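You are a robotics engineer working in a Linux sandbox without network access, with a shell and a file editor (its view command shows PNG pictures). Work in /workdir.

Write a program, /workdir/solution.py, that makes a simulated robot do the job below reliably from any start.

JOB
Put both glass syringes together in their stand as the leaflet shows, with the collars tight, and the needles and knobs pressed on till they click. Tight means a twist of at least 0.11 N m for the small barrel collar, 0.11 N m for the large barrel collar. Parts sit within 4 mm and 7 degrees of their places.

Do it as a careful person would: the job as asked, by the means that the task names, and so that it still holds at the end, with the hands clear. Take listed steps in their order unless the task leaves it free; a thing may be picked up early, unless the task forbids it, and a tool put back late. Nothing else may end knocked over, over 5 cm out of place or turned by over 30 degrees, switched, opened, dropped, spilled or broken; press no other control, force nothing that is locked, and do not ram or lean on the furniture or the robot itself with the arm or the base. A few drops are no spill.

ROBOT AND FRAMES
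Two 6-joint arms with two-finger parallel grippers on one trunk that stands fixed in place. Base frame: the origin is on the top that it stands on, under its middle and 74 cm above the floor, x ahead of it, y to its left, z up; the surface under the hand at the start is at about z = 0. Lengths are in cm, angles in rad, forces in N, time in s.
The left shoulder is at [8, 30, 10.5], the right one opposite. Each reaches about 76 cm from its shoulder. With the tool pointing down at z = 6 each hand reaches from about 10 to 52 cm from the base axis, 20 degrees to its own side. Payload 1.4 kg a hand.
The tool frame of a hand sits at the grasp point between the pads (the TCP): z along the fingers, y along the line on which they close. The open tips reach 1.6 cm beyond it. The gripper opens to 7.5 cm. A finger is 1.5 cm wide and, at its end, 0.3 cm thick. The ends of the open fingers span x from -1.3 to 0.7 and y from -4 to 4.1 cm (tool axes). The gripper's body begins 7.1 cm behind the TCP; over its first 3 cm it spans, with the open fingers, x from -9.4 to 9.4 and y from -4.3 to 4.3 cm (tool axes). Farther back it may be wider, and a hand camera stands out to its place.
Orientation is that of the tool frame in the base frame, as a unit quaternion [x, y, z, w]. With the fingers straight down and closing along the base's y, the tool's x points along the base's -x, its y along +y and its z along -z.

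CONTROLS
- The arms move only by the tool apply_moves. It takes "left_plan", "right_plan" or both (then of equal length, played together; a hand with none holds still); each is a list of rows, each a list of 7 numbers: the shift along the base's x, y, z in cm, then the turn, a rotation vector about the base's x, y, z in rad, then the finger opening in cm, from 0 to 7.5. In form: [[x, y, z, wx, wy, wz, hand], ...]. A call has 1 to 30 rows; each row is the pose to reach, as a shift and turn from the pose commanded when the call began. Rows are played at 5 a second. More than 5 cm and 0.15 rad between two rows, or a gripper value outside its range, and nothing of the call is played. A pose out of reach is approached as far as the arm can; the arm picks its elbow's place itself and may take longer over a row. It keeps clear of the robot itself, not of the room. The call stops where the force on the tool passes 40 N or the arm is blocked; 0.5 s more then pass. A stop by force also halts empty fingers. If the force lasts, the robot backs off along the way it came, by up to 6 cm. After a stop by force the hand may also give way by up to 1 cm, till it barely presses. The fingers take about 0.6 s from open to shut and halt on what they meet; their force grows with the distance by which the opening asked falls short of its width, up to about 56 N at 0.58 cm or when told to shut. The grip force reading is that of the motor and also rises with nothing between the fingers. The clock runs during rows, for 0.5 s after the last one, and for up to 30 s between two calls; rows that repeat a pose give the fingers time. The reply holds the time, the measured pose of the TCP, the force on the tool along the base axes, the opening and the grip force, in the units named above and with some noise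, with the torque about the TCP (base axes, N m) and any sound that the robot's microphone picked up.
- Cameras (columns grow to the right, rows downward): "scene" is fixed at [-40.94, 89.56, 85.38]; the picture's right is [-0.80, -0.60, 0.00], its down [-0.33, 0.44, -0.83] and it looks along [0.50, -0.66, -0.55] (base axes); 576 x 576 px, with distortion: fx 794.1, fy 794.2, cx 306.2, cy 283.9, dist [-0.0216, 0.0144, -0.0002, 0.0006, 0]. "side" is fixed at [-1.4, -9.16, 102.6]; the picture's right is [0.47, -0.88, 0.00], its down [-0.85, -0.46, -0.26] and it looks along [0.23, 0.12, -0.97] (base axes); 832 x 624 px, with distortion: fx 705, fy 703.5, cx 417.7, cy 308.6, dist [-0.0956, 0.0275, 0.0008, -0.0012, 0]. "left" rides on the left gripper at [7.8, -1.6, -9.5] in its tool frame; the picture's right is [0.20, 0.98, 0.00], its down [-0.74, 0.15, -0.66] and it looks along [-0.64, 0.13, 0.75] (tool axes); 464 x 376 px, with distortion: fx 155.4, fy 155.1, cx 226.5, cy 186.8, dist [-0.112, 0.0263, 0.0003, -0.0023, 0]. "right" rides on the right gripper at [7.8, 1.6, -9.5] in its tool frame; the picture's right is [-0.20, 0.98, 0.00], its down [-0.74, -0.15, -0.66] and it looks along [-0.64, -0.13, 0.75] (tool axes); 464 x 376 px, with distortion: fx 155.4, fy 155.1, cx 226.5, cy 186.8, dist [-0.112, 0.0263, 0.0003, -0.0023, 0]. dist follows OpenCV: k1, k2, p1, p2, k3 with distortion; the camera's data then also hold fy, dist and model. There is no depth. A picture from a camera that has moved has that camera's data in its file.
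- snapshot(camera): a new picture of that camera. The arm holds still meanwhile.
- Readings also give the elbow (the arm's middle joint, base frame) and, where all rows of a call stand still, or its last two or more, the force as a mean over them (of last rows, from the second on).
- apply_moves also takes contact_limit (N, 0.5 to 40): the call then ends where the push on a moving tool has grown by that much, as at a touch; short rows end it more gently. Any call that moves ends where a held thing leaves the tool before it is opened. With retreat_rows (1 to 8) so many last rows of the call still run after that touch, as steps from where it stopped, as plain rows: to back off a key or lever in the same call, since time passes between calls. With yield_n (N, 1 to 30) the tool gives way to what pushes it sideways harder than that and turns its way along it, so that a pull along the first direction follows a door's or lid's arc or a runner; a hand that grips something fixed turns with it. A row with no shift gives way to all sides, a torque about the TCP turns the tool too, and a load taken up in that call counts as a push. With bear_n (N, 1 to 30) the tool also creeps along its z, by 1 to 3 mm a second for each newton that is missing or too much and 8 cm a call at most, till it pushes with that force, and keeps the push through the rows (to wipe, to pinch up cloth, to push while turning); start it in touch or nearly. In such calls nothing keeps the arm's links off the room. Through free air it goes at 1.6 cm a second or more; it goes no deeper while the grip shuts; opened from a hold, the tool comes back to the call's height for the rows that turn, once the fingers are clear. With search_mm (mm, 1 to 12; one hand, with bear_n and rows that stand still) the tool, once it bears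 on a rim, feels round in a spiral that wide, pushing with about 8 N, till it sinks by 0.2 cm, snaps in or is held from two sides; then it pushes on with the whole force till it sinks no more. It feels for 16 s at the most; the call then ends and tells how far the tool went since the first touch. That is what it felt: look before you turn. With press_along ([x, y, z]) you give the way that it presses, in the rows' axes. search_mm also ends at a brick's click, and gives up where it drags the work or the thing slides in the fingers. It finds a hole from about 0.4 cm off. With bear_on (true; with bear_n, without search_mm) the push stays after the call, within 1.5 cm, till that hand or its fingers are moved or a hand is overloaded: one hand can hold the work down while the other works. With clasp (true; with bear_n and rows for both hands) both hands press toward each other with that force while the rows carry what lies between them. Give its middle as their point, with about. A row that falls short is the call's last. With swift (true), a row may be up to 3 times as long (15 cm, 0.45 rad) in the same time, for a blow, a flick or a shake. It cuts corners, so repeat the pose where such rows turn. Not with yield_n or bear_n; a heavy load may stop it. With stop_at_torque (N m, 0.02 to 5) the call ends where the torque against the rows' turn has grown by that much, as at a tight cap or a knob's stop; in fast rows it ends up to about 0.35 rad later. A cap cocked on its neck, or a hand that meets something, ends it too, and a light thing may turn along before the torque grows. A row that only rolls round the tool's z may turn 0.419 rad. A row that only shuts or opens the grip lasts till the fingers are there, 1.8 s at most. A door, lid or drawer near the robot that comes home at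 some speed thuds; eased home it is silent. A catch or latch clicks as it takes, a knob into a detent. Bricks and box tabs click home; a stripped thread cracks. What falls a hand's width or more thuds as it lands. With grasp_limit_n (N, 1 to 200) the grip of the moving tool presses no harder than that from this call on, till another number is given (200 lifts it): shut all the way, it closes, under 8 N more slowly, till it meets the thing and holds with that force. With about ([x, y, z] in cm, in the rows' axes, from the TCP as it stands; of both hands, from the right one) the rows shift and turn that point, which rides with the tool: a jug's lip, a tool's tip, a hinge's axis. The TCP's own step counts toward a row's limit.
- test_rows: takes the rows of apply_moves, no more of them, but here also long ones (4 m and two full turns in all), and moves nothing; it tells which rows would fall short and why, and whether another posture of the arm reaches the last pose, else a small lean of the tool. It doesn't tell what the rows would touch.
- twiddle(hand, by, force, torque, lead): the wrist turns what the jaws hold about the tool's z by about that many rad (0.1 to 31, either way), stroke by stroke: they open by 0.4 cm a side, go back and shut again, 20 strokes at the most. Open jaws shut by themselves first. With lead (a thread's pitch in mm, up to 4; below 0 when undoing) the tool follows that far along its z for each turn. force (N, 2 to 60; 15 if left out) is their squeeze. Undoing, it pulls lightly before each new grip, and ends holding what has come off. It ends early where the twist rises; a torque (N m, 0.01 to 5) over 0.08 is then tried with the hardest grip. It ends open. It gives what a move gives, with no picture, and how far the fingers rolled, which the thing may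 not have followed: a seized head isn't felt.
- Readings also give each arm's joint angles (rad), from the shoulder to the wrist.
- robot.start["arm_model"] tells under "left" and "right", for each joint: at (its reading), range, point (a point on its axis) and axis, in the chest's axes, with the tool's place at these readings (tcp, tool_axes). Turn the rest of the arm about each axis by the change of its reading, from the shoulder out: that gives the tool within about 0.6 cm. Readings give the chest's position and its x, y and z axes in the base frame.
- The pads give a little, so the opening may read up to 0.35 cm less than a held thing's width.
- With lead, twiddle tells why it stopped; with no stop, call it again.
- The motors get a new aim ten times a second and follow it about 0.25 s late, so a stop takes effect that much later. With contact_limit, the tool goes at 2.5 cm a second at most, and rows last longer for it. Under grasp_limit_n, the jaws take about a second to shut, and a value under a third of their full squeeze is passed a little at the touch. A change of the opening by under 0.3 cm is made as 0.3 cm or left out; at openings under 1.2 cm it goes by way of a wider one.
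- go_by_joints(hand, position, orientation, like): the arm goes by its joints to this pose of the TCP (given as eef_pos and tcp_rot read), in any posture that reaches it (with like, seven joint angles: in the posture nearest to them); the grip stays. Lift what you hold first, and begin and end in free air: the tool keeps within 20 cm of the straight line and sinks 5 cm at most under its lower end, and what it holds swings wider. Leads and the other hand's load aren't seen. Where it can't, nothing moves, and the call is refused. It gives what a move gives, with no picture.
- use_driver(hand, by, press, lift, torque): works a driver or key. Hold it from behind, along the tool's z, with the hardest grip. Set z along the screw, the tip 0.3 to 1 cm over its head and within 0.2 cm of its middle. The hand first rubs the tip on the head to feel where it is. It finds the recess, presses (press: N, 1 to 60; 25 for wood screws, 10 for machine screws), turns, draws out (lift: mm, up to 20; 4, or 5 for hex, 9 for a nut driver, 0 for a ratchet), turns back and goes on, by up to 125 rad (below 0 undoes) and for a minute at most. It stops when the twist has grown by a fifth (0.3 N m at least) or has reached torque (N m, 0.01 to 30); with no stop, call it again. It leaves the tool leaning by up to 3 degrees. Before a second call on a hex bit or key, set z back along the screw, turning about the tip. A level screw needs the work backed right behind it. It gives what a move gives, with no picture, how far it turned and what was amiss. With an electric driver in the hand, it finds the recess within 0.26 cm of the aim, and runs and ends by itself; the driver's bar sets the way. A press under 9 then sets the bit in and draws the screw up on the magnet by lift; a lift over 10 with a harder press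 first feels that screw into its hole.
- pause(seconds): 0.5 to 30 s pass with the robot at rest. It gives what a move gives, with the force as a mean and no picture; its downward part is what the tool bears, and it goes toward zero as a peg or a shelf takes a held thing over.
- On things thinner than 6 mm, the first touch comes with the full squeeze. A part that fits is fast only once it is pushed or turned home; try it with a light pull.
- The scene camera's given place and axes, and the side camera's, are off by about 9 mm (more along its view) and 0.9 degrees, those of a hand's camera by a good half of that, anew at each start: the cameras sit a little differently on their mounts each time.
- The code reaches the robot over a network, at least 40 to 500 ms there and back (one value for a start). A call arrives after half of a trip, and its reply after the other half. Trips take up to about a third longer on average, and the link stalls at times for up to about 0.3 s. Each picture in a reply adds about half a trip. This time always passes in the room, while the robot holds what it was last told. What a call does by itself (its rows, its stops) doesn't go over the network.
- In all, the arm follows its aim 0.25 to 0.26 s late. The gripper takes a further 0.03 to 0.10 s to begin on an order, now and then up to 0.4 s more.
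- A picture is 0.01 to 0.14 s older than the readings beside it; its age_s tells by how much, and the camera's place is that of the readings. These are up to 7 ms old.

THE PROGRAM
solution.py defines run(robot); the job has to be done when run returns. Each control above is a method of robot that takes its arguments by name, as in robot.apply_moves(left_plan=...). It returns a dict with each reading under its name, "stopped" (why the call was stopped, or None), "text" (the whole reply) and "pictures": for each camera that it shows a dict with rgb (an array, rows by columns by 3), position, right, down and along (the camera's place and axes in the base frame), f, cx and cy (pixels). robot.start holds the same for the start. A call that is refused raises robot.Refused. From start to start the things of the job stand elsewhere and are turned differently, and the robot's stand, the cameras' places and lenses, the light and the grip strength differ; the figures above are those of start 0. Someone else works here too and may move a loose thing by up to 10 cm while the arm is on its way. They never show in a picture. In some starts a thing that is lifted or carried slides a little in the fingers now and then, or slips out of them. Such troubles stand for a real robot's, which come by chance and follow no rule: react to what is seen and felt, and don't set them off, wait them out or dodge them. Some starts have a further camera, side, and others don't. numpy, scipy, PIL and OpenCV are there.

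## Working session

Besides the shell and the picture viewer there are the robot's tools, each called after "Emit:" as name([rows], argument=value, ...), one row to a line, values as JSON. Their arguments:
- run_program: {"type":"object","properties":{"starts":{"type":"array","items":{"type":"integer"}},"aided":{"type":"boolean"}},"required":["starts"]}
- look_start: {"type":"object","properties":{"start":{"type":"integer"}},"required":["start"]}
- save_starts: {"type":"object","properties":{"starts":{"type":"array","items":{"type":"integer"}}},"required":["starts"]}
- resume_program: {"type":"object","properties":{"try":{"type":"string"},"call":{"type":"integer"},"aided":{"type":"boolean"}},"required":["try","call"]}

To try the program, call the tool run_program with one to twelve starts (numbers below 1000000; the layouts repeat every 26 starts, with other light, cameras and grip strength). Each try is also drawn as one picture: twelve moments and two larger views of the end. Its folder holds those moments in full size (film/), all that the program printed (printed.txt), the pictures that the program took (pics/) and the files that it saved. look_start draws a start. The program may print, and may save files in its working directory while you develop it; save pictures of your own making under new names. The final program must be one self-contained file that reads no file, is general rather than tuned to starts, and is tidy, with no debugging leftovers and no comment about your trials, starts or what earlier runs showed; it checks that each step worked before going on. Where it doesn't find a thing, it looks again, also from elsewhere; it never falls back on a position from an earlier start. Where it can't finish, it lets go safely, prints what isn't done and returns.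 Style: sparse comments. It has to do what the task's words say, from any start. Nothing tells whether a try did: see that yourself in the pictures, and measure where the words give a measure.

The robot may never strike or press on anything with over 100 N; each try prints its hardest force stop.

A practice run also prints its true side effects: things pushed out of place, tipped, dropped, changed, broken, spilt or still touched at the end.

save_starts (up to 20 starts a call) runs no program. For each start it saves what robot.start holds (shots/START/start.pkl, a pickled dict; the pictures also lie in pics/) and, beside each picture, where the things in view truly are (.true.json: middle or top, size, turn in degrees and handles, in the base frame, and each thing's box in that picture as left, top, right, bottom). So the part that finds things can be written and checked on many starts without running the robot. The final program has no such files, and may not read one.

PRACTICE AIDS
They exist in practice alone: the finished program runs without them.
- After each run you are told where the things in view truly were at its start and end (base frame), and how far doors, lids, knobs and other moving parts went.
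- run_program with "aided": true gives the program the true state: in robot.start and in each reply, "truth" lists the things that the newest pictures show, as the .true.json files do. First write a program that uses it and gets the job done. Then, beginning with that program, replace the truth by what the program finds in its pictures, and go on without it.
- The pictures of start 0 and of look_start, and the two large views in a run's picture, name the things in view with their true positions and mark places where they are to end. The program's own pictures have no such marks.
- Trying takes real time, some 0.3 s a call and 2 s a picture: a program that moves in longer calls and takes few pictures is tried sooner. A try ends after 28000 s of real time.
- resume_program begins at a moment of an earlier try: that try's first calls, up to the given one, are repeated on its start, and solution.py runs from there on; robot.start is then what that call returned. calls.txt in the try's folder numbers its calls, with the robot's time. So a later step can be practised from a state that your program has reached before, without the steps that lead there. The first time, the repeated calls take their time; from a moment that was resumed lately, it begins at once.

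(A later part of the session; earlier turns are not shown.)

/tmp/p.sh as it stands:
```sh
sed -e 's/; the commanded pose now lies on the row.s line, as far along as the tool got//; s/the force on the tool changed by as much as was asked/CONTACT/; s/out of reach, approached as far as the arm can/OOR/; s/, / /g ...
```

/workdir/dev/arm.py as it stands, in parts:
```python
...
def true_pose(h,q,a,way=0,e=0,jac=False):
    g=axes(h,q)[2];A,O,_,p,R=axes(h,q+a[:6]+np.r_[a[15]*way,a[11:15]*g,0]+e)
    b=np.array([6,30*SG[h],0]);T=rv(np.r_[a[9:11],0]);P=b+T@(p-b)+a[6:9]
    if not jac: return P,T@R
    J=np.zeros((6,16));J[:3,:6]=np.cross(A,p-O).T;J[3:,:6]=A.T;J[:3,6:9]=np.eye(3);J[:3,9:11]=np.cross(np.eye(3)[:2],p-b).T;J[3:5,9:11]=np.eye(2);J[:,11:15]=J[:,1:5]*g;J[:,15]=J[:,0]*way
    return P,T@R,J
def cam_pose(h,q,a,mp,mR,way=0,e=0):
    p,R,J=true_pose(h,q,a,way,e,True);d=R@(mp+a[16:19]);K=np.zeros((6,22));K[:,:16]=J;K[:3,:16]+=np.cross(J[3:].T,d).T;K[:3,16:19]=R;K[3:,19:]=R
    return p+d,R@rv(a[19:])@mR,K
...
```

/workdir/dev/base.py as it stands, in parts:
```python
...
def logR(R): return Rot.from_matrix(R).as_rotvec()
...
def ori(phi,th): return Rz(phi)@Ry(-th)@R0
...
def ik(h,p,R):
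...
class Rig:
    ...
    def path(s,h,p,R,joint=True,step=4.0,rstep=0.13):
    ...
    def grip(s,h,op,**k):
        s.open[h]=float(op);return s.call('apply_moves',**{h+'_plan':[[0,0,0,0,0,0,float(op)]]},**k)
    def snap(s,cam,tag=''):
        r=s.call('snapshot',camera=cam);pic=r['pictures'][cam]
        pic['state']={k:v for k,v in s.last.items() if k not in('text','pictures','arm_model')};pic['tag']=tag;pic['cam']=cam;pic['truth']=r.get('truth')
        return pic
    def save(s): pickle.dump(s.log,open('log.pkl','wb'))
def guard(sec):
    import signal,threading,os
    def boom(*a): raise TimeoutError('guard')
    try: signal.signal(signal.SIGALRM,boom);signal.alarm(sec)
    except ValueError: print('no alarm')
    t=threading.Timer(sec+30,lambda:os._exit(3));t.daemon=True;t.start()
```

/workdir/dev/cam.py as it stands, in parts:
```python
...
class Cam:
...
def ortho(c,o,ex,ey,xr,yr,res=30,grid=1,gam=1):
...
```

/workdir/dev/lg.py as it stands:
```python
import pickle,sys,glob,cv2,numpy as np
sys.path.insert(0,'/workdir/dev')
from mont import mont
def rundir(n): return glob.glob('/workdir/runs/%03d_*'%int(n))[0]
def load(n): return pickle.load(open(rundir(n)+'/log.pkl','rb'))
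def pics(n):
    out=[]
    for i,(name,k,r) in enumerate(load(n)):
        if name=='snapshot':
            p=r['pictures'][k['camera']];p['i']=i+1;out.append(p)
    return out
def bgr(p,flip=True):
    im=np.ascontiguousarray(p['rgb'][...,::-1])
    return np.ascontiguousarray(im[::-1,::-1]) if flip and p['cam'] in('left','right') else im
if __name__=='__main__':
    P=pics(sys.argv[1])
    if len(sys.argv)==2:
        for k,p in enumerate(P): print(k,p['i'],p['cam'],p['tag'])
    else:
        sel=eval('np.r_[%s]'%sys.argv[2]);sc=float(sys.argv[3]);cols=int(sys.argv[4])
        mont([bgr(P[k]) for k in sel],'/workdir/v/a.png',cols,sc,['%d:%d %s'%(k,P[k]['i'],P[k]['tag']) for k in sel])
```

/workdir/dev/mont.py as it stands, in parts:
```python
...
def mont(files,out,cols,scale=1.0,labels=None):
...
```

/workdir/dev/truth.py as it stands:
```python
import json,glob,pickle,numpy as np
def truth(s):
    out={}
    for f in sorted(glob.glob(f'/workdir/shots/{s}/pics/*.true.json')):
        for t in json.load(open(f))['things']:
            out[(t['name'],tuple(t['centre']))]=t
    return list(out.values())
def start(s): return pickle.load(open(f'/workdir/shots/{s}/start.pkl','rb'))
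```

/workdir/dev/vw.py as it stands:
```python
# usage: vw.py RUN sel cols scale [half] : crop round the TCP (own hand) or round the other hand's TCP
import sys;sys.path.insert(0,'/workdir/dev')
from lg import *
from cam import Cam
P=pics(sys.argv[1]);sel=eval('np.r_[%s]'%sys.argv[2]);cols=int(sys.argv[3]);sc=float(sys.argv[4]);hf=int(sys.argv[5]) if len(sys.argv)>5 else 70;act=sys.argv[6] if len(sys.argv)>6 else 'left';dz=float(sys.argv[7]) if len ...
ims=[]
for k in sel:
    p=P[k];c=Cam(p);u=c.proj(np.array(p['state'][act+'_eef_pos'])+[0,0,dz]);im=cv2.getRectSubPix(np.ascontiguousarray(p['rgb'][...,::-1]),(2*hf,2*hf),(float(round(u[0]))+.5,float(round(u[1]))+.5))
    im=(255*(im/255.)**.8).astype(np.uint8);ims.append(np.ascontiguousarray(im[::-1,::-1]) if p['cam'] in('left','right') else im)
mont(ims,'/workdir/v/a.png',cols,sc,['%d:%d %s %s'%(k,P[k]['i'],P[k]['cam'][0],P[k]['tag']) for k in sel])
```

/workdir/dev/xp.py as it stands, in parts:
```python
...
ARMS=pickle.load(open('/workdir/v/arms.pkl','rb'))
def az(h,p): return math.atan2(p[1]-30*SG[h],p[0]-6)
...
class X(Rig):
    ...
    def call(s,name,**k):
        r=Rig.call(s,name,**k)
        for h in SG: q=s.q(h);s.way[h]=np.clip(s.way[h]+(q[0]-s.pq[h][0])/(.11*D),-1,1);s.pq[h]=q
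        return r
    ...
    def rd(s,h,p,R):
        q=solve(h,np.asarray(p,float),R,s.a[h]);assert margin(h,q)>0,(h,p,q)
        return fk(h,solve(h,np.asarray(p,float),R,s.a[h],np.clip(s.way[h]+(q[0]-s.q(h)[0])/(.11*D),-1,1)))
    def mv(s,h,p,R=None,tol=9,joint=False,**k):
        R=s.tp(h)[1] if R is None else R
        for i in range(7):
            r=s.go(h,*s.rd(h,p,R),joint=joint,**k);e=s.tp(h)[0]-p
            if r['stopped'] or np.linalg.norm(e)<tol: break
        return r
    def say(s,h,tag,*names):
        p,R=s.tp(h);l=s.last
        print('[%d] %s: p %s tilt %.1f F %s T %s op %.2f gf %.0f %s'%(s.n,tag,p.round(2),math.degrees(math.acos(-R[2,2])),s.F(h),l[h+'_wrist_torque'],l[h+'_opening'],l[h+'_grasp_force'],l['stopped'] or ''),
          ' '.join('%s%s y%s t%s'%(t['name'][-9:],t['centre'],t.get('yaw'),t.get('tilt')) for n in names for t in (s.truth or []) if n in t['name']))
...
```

```bash
cd /workdir; bash /tmp/p.sh 012 | head -50;  python3 dev/vw.py 12 "0:7" 4 3.2 72 right -1
```

```text
[3] held: p [ 26.47 -27.19  21.94] tilt 22.1 F [2.2 1.4 2.2] T [-0.05 0.03 -0.07] op 3.09 gf 34  el collar[26.9 -27.1 20.8] y-24.0 t180
[11] over: p [23.49 -0.81 22.61] tilt 22.0 F [0.1 1.5 0.6] T [0.02 0.02 0.0] op 3.09 gf 34  el collar[23.7 -0.3 21.5] y35.0 t180 ge barrel[23.7 -0.4 12.9] y-112.0 t180
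[12] down: p [23.54 -0.88 21.85] tilt 21.9 F [-0.8  1.   0.2] T [-0.02 -0.02 -0.01] op 3.09 gf 34  el collar[23.7 -0.5 20.7] y35.0 t179 ge barrel[23.7 -0.4 12.9] y-112.0 t180
[14] down: p [23.54 -0.82 20.77] tilt 22.3 F [0.7 0.5 1. ] T [0.01 -0.04 -0.02] op 3.09 gf 34  el collar[23.8 -0.4 19.6] y35.0 t180 ge barrel[23.7 -0.4 12.9] y-112.0 t180
[16] down: p [23.49 -0.85 19.69] tilt 21.6 F [1.4 0.6 1.2] T [0.01 -0.01 0.02] op 3.09 gf 34  el collar[23.7 -0.5 18.5] y35.0 t179 ge barrel[23.7 -0.4 12.9] y-112.0 t180
[17] down: p [23.5  -0.83 19.3 ] tilt 22.3 F [1.  1.4 1.8] T [-0.05 -0.03 0.03] op 3.09 gf 33  el collar[23.7 -0.4 18.1] y36.0 t180 ge barrel[23.7 -0.4 12.9] y-112.0 t180
[20] down: p [23.78 -0.9  18.9 ] tilt 21.9 F [ 0.3 -0.3  0.2] T [0.0 0.0 0.0] op 3.09 gf 34  el collar[23.7 -0.4 17.8] y77.0 t178 ge barrel[23.7 -0.4 12.9] y-112.0 t180
[21] down: p [23.74 -0.92 18.5 ] tilt 21.8 F [0.1 0.4 1.1] T [0.01 0.06 0.03] op 3.09 gf 33  el collar[23.7 -0.5 17.4] y77.0 t180 ge barrel[23.7 -0.4 12.9] y-113.0 t180
[24] turn: p [23.29 -0.72 18.5 ] tilt 22.1 F [-0.3 -0.9 -1.9] T [0.04 0.01 0.02] op 3.09 gf 34  el collar[23.6 -0.5 17.4] y-3.0 t179 ge barrel[23.7 -0.5 12.9] y168.0 t179
[28] back: p [23.78 -0.86 18.53] tilt 22.2 F [-1.4 -0.3 -1.2] T [-0.01 -0.04 -0.05] op 5.49 gf 0  el collar[23.7 -0.6 17.4] y-3.0 t180 ge barrel[23.7 -0.6 12.9] y168.0 t180
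[31] turn: p [23.69 -0.8  18.47] tilt 22.1 F [-0.1  1.2  1. ] T [-0.02 -0.02 -0.05] op 3.09 gf 34  el collar[23.7 -0.6 17.4] y-83.0 t179 ge barrel[23.7 -0.5 12.9] y88.0 t179
[41] back: p [23.75 -0.85 18.6 ] tilt 22.2 F [2.4 1.2 1.2] T [-0.03 0.0 0.05] op 5.49 gf 0  el collar[23.7 -0.5 17.4] y-83.0 t180 ge barrel[23.7 -0.5 12.9] y88.0 t180
[44] turn: p [23.46 -0.67 18.6 ] tilt 22.4 F [ 1.2 -0.4  0. ] T [0.01 0.07 0.0] op 3.12 gf 33  el collar[23.7 -0.5 17.4] y-162.0 t180 ge barrel[23.7 -0.5 12.9] y8.0 t180
[54] back: p [23.72 -0.9  18.65] tilt 22.0 F [-0.1 -0.6 -0.1] T [0.0 -0.02 -0.01] op 5.52 gf 0  el collar[23.7 -0.5 17.4] y-162.0 t180 ge barrel[23.7 -0.5 12.9] y8.0 t180
[57] turn: p [23.4  -0.73 18.62] tilt 22.2 F [0.  0.1 0. ] T [-0.01 0.01 -0.01] op 3.09 gf 34  el collar[23.7 -0.5 17.4] y118.0 t180 ge barrel[23.7 -0.5 12.9] y-71.0 t180
[62] back: p [23.75 -0.86 18.69] tilt 21.9 F [0.1 0.2 0.9] T [0.0 0.01 -0.01] op 5.49 gf 0  el collar[23.7 -0.5 17.4] y118.0 t180 ge barrel[23.7 -0.5 12.9] y-71.0 t180
[65] turn: p [23.54 -0.74 18.58] tilt 22.3 F [-0.5 -1.2 -0.3] T [0.0 0.04 0.0] op 3.09 gf 38  el collar[23.7 -0.6 17.4] y38.0 t179 ge barrel[23.7 -0.5 12.9] y-147.0 t179
[69] back: p [23.72 -0.85 18.56] tilt 21.8 F [-0.6  1.2  0.1] T [0.01 0.0 0.02] op 5.49 gf 0  el collar[23.7 -0.5 17.4] y38.0 t180 ge barrel[23.7 -0.5 12.9] y-147.0 t180
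[72] turn: p [23.43 -0.75 18.53] tilt 22.4 F [-0.9 -1.   0.8] T [-0.01 0.05 0.01] op 3.09 gf 34  el collar[23.7 -0.6 17.4] y-41.0 t179 ge barrel[23.7 -0.5 12.9] y134.0 t179
[76] back: p [23.78 -0.89 18.5 ] tilt 21.5 F [-0.5 -0.8 -0.5] T [0.02 -0.02 -0.01] op 5.49 gf 0  el collar[23.7 -0.5 17.4] y-41.0 t180 ge barrel[23.7 -0.5 12.9] y133.0 t180
[79] turn: p [23.48 -0.76 18.51] tilt 22.0 F [-0.3 -1.7 -0.3] T [-0.03 0.03 -0.01] op 3.09 gf 35  el collar[23.7 -0.5 17.4] y-121.0 t179 ge barrel[23.7 -0.5 12.9] y60.0 t179
[86] back: p [23.76 -0.9  18.52] tilt 22.0 F [0.9 0.7 0.6] T [-0.02 -0.01 0.01] op 5.49 gf 0  el collar[23.7 -0.5 17.3] y-121.0 t180 ge barrel[23.7 -0.5 12.9] y60.0 t180
[89] turn: p [23.44 -0.67 18.54] tilt 22.5 F [-0.9 -1.3  0.7] T [-0.02 0.04 0.08] op 3.09 gf 34  el collar[23.7 -0.5 17.4] y159.0 t180 ge barrel[23.7 -0.5 12.9] y-20.0 t180
[93] back: p [23.75 -0.82 18.54] tilt 22.2 F [-0.6 -0.6 -0.1] T [-0.04 -0.01 -0.03] op 5.49 gf 0  el collar[23.7 -0.5 17.3] y159.0 t180 ge barrel[23.7 -0.5 12.9] y-20.0 t180
[96] turn: p [23.63 -0.74 18.54] tilt 22.4 F [-1.3 -2.7  0.2] T [-0.03 -0.06 0.06] op 3.09 gf 39  el collar[23.8 -0.5 17.4] y80.0 t179 ge barrel[23.7 -0.5 12.9] y-99.0 t179
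[101] back: p [23.78 -0.9  18.55] tilt 22.1 F [ 0.8 -1.3 -1. ] T [-0.03 -0.04 -0.02] op 5.49 gf 0  el collar[23.7 -0.5 17.3] y80.0 t180 ge barrel[23.7 -0.5 12.9] y-99.0 t180
[104] turn: p [23.48 -0.75 18.57] tilt 22.3 F [ 0.5 -1.2  0.7] T [0.01 0.0 0.03] op 3.09 gf 34  el collar[23.8 -0.5 17.4] y0.0 t179 ge barrel[23.7 -0.5 12.9] y-179.0 t179
[113] back: p [23.8  -0.88 18.59] tilt 22.2 F [0.9 0.4 0.5] T [0.0 0.03 0.0] op 5.49 gf 0  el collar[23.7 -0.5 17.3] y0.0 t180 ge barrel[23.7 -0.5 12.9] y-179.0 t180
[116] turn: p [23.44 -0.66 18.89] tilt 22.7 F [0.8 1.2 3.7] T [-0.08 0.05 0.08] op 3.09 gf 38  el collar[23.7 -0.5 17.4] y-80.0 t179 ge barrel[23.7 -0.5 12.9] y102.0 t179
[126] back: p [23.73 -0.92 18.95] tilt 22.0 F [1.  0.8 1. ] T [0.01 0.01 -0.02] op 5.49 gf 0  el collar[23.7 -0.5 17.3] y-80.0 t180 ge barrel[23.7 -0.5 12.9] y102.0 t180
[129] turn: p [23.21 -0.71 19.11] tilt 22.6 F [-0.1 -0.6  0.4] T [0.0 -0.01 0.04] op 3.09 gf 34  el collar[23.6 -0.5 17.4] y-159.0 t179 ge barrel[23.6 -0.5 12.9] y22.0 t179
[133] back: p [23.72 -0.86 19.08] tilt 22.2 F [-0.5 -1.3 -0.8] T [0.02 -0.04 0.0] op 5.49 gf 0  el collar[23.7 -0.5 17.3] y-159.0 t180 ge barrel[23.7 -0.5 12.9] y22.0 t180
[136] turn: p [23.59 -0.77 19.06] tilt 22.5 F [-0.6 -2.4  0.3] T [0.03 -0.02 -0.01] op 3.09 gf 38  el collar[23.7 -0.6 17.4] y121.0 t179 ge barrel[23.7 -0.5 12.9] y-58.0 t179
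[146] back: p [23.75 -0.95 19.08] tilt 21.9 F [0.  0.5 0.2] T [0.04 -0.03 0.01] op 5.49 gf 0  el collar[23.7 -0.5 17.3] y121.0 t180 ge barrel[23.7 -0.5 12.9] y-58.0 t180
[149] turn: p [23.34 -0.76 19.24] tilt 22.6 F [ 0.  -1.8  0.2] T [0.01 0.01 0.03] op 3.03 gf 38  el collar[23.7 -0.5 17.3] y41.0 t180 ge barrel[23.7 -0.5 12.9] y-138.0 t180
[154] back: p [23.73 -0.83 19.2 ] tilt 22.0 F [-1.4 -0.9 -0.7] T [-0.01 -0.03 -0.04] op 5.55 gf 0  el collar[23.7 -0.5 17.3] y41.0 t180 ge barrel[23.7 -0.5 12.9] y-138.0 t180
```

View /workdir/v/a.png

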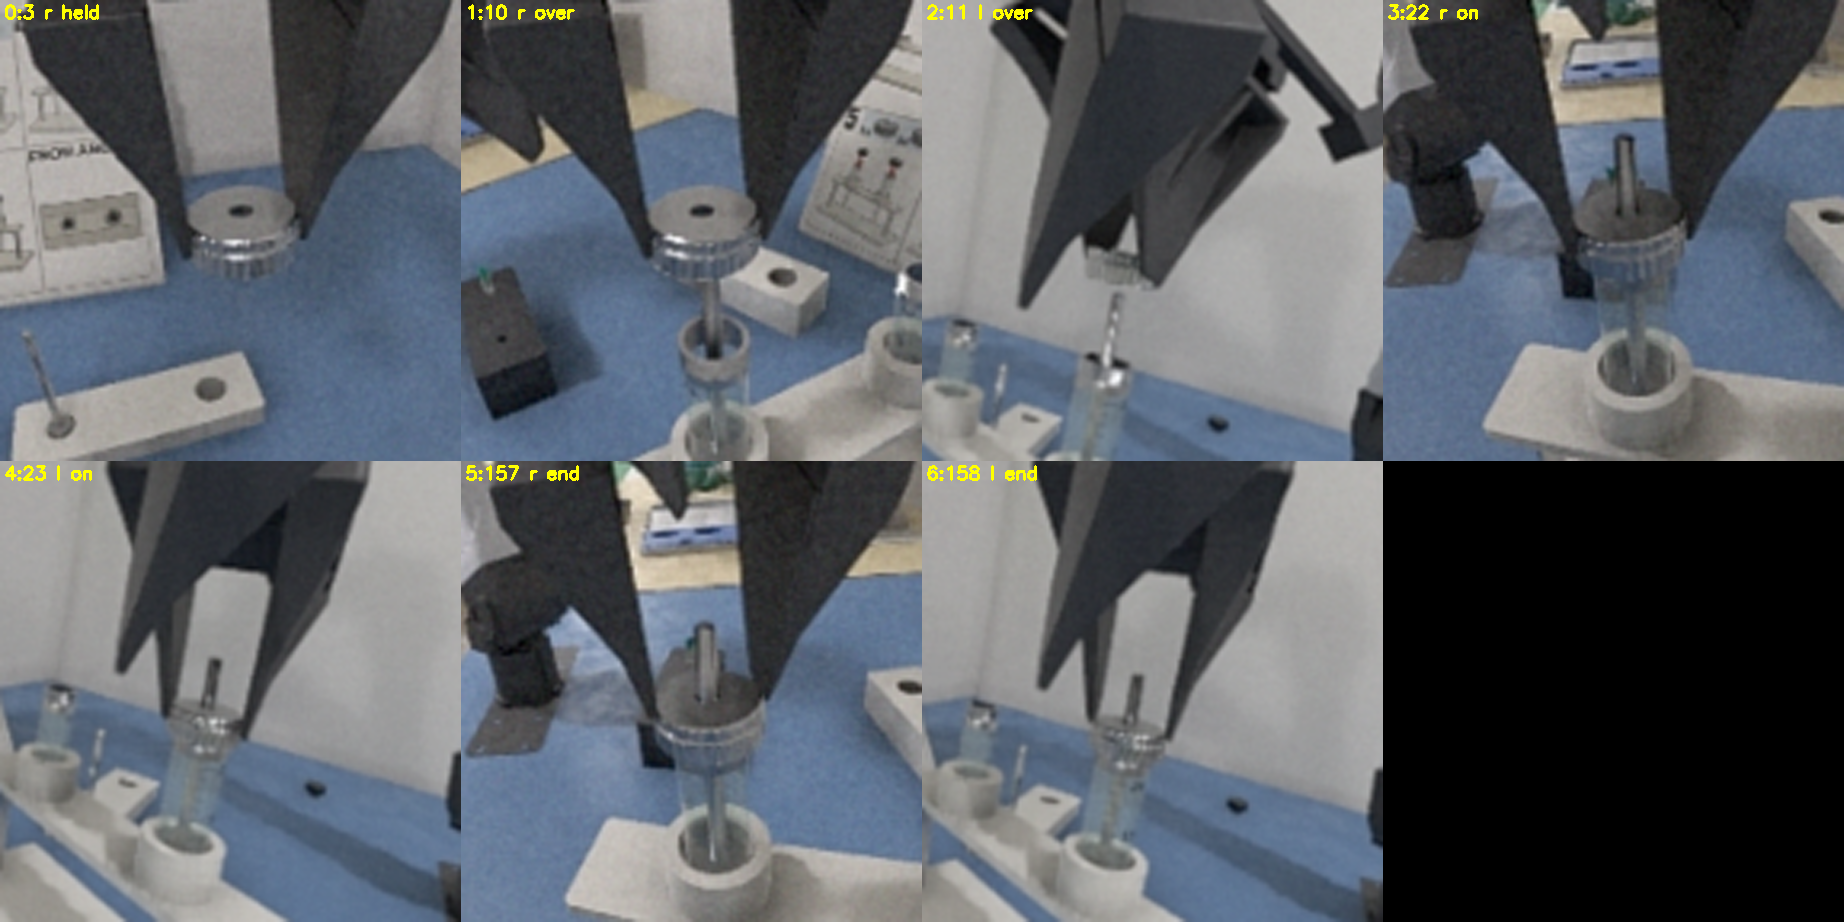

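```bash
cd /workdir; cat > /tmp/a.py <<'E'
import sys;sys.path.insert(0,'/workdir/dev')
from lg import *
from xp import *
from cam import *
def qof(st,h): return ik(h,np.array(st[h+'_eef_pos']),Rot.from_quat(st[h+'_tcp_rot']).as_matrix())
def calcam(p,st=4):
    c=Cam(p);h=p['cam'];s=p['state'];pt=np.array(s[h+'_eef_pos']);Rt=Rot.from_quat(s[h+'_tcp_rot']).as_matrix()
    c.p,c.R,_=cam_pose(h,qof(s,h),ARMS[st,h],Rt.T@(c.p-pt),Rt.T@c.R);return c
ims=[]
for p in pics(5)+pics(6):
    if p['cam']!='right' or p['tag']!='leftgrip': continue
    c=calcam(p);P,R=true_pose('left',qof(p['state'],'left'),ARMS[4,'left']);op=p['state']['left_opening'];e=R.T@(c.p-P);print(e,op)
    if abs(e[1])<8: continue
    ims.append(ortho(c,P+R[:,1]*np.sign(e[1])*op/2,R[:,0],-R[:,2],(-13,13),(-4,22),res=23,gam=.6))
mont(ims,'/workdir/v/a.png',3,1)
E
python3 /tmp/a.py
```

```text
[  5.349 -30.024  -3.293] 7.5
[  5.539 -30.033  -3.36 ] 0.0
[ -8.631 -20.754   4.028] 0.0
[ -8.624 -20.701   3.918] 7.5
[ -6.567 -24.936 -10.73 ] 7.5
[ -6.369 -24.931 -10.811] 0.0
[ -5.965 -21.439 -10.107] 0.0
[ -5.745 -20.913 -12.356] 0.0
```

View /workdir/v/a.png

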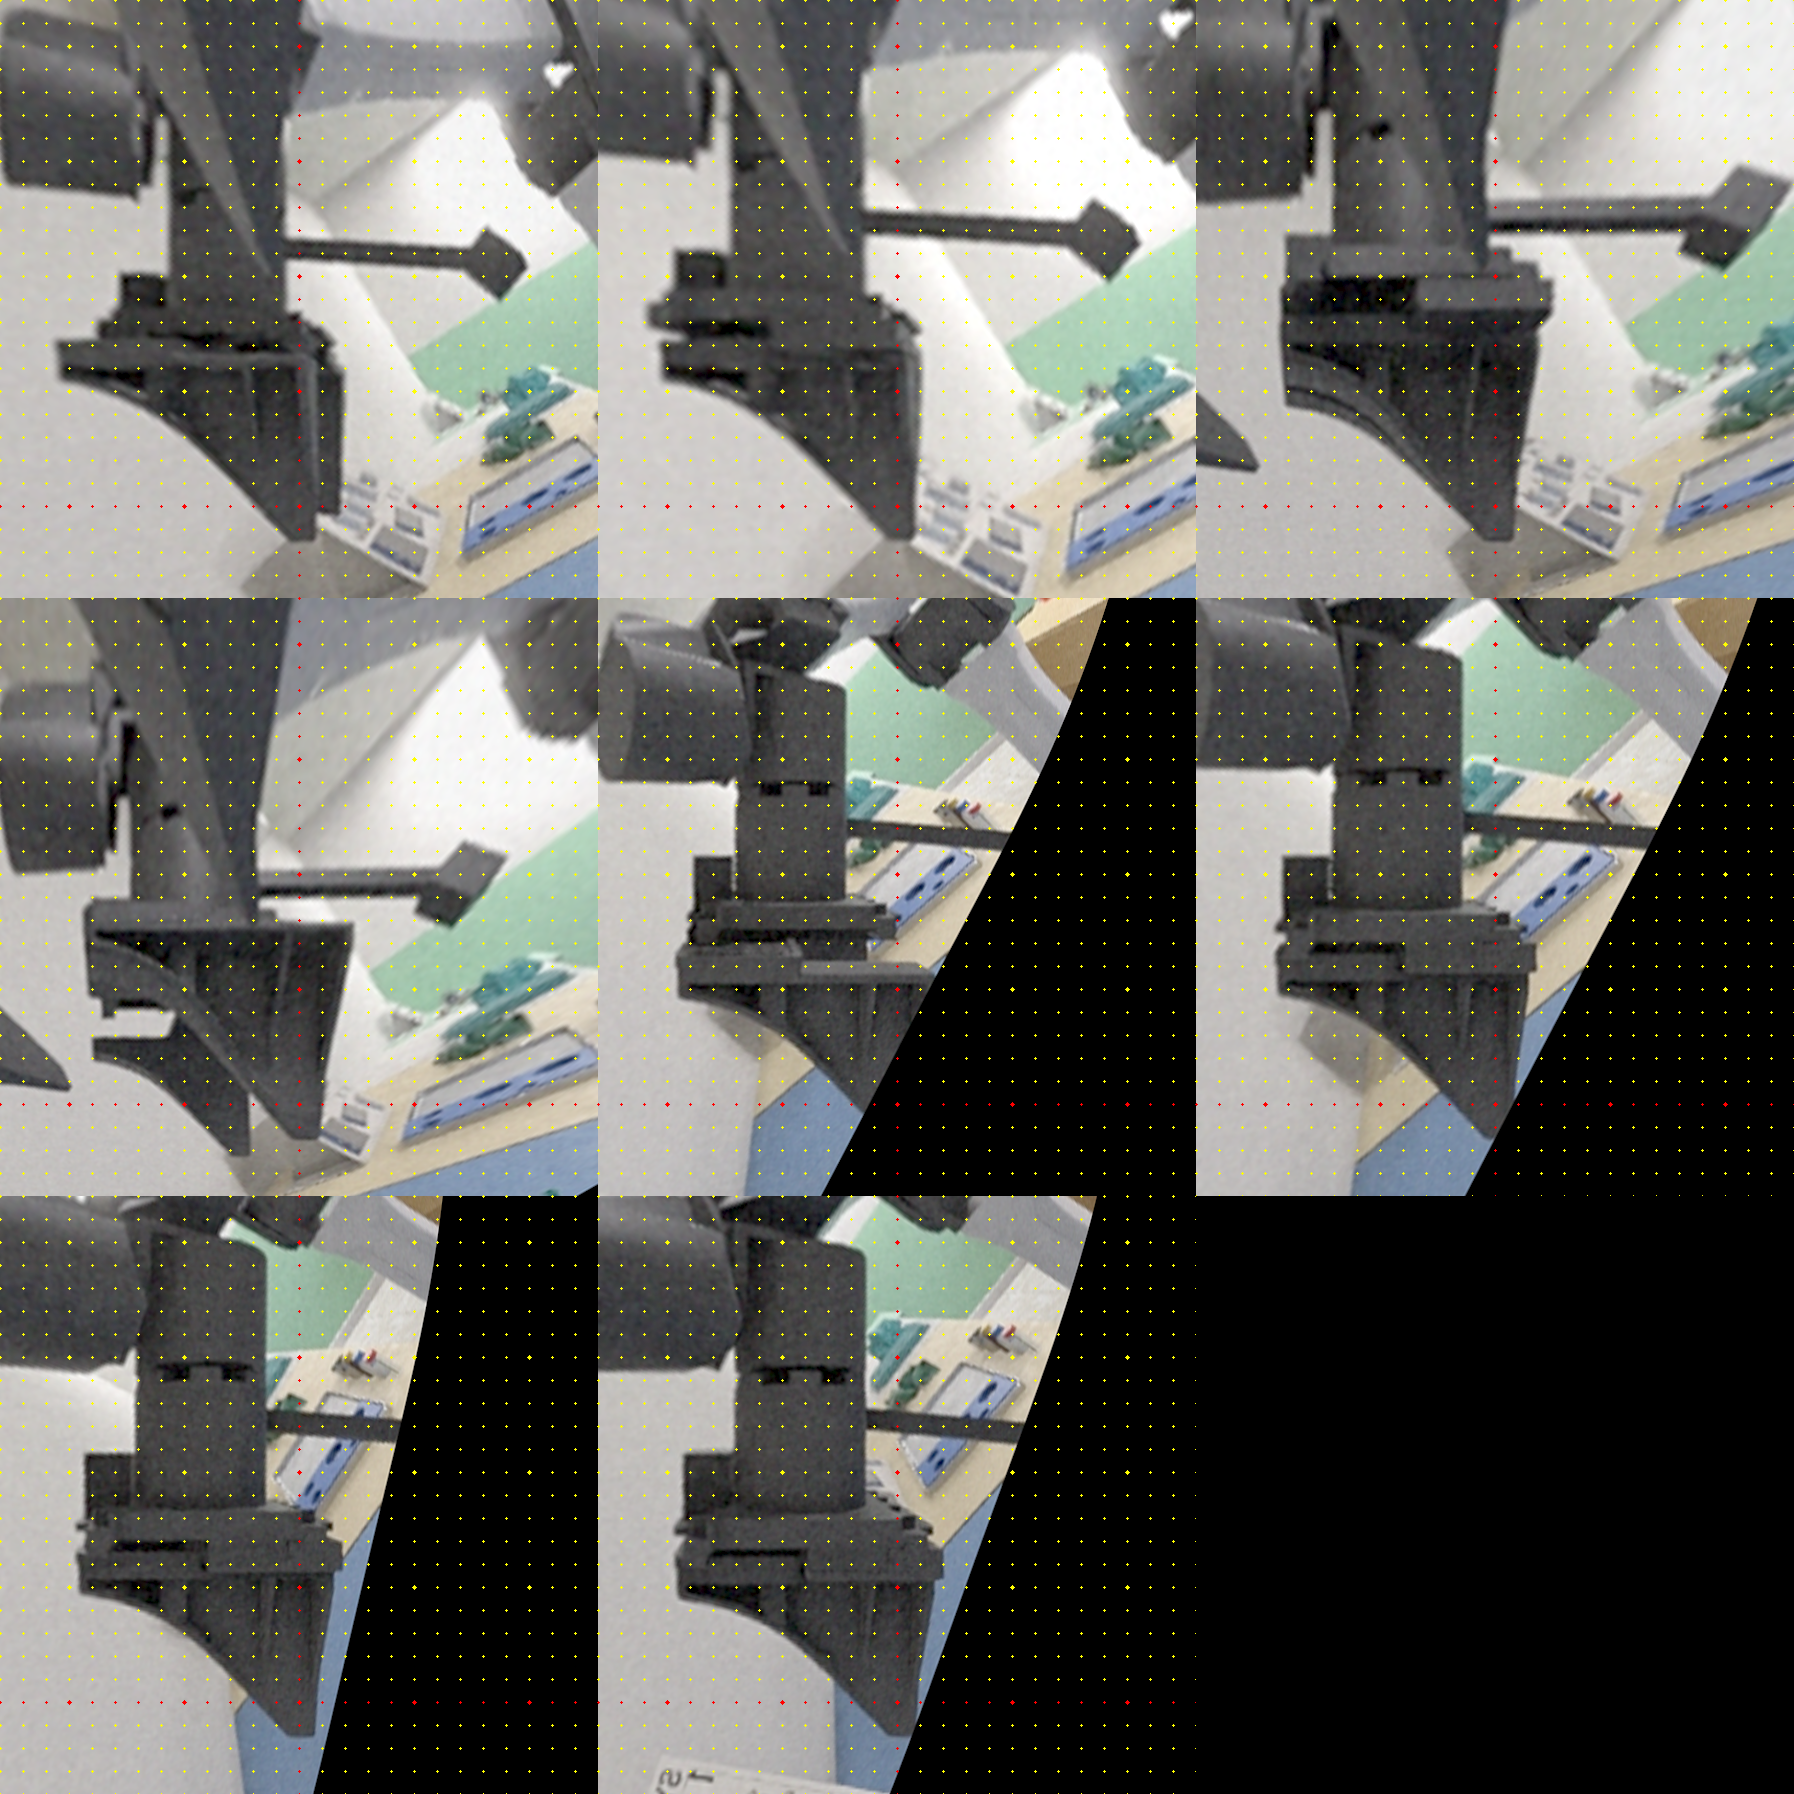

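```bash
cd /workdir; sed -n 222,227p runs/012_start4/calls.txt; cat > solution.py <<'E'
import sys; sys.path.insert(0,'/workdir/dev')
from xp import *
def run(robot):
    guard(900);g=X(robot,4);L,Rt='left','right'
    try:
        g.open[L]=5;g.open[Rt]=0;s=g.sl['large'];k='large';N=(k+' barrel collar',k+' syringe barrel');a0=az(Rt,s)
        g.grip(Rt,5.5,grasp_limit_n=200)
        def P(z,a): R=ori(a0+a*D,35*D);return s+Z*z-R[:,2]*.8,R
        def at(z,a,**k): return g.mv(Rt,*P(z,a),**k)
        def arc(z,a,b,step=6,**k):
            n=int(abs(b-a)/step)+1;Q=[g.rd(Rt,*P(z,t)) for t in np.linspace(a,b,n+1)];p0,R0_=Q[0]
            return g.call('apply_moves',right_plan=[[*(p-p0).tolist(),*logR(R@R0_.T).tolist(),g.open[Rt]] for p,R in Q[1:]+Q[-1:]],**k)
        at(17.6,30,tol=.1)
        R=ori(az(L,s),82*D);p=s+Z*13.2-R[:,2]*.8
        g.mv(L,p-R[:,2]*7+Z*3,R,joint=True);g.mv(L,p-R[:,2]*4,R,tol=.2);g.grip(L,4.4);g.snap(L,'pre');g.mv(L,p,R,tol=.07);g.say(L,'hold',*N);g.grip(L,0,grasp_limit_n=200);g.say(L,'hold',*N);g.snap(L,'hold');g.snap(Rt,'hold');g.snap('scene');g.snap('side')
        for i in range(22):
            z=17.55-i*.03
            at(z,30,tol=.08);g.grip(Rt,0);t0=g.last['right_wrist_torque'][2],g.last['left_wrist_torque'][2]
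            r=arc(z,30,-30,step=3,stop_at_torque=.15);g.say(Rt,'turn %s left %s'%(t0,g.last['left_wrist_torque']),*N)
            if r['stopped']: break
            g.grip(Rt,5);arc(z,-30,30)
        g.snap(Rt,'end');g.snap(L,'end')
    finally: g.save()
E
timeout 100 python3 dev/mock.py solution.py 4 | tail -1 | cut -c1-200
```

```text
222 238.6 s apply_moves
223 239.6 s apply_moves
224 240.7 s apply_moves
225 240.8 s snapshot
226 240.9 s snapshot
227 244.6 s apply_moves
start 4 calls 117 rows 873 2.1s
```

```bash
cd /workdir && cat solution.py | wc -l && tail -120 solution.py && ls dev runs v | head -120
```

```text
23
import sys; sys.path.insert(0,'/workdir/dev')
from xp import *
def run(robot):
    guard(900);g=X(robot,4);L,Rt='left','right'
    try:
        g.open[L]=5;g.open[Rt]=0;s=g.sl['large'];k='large';N=(k+' barrel collar',k+' syringe barrel');a0=az(Rt,s)
        g.grip(Rt,5.5,grasp_limit_n=200)
        def P(z,a): R=ori(a0+a*D,35*D);return s+Z*z-R[:,2]*.8,R
        def at(z,a,**k): return g.mv(Rt,*P(z,a),**k)
        def arc(z,a,b,step=6,**k):
            n=int(abs(b-a)/step)+1;Q=[g.rd(Rt,*P(z,t)) for t in np.linspace(a,b,n+1)];p0,R0_=Q[0]
            return g.call('apply_moves',right_plan=[[*(p-p0).tolist(),*logR(R@R0_.T).tolist(),g.open[Rt]] for p,R in Q[1:]+Q[-1:]],**k)
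        at(17.6,30,tol=.1)
        R=ori(az(L,s),82*D);p=s+Z*13.2-R[:,2]*.8
        g.mv(L,p-R[:,2]*7+Z*3,R,joint=True);g.mv(L,p-R[:,2]*4,R,tol=.2);g.grip(L,4.4);g.snap(L,'pre');g.mv(L,p,R,tol=.07);g.say(L,'hold',*N);g.grip(L,0,grasp_limit_n=200);g.say(L,'hold',*N);g.snap(L,'hold');g.snap(Rt,'hold');g.snap('scene');g.snap('side')
        for i in range(22):
            z=17.55-i*.03
            at(z,30,tol=.08);g.grip(Rt,0);t0=g.last['right_wrist_torque'][2],g.last['left_wrist_torque'][2]
            r=arc(z,30,-30,step=3,stop_at_torque=.15);g.say(Rt,'turn %s left %s'%(t0,g.last['left_wrist_torque']),*N)
            if r['stopped']: break
            g.grip(Rt,5);arc(z,-30,30)
        g.snap(Rt,'end');g.snap(L,'end')
    finally: g.save()
dev:
__pycache__
arm.py
base.py
cal1.py
cal2.py
cal3.py
cal4.py
cal5.py
cal6.py
cam.py
coll.py
edge.py
feas1.py
feas2.py
fing1.py
fing2.py
fit1.py
fit2.py
kin.py
lg.py
mock.py
mont.py
t1.py
truth.py
vw.py
xp.py

runs:
003_start5
004_start4
005_start4
006_start4
007_start13
007_start25
007_start4
008_start13
008_start25
008_start4
009_start4
010_start4
011_start4
012_start4

v:
a.png
arms.pkl
b.png
bund13.pkl
bund25.pkl
bund4.pkl
c.png
cal13.pkl
cal25.pkl
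cal4.pkl
cams.pkl
fing.pkl
info.pkl
mounts.pkl
```

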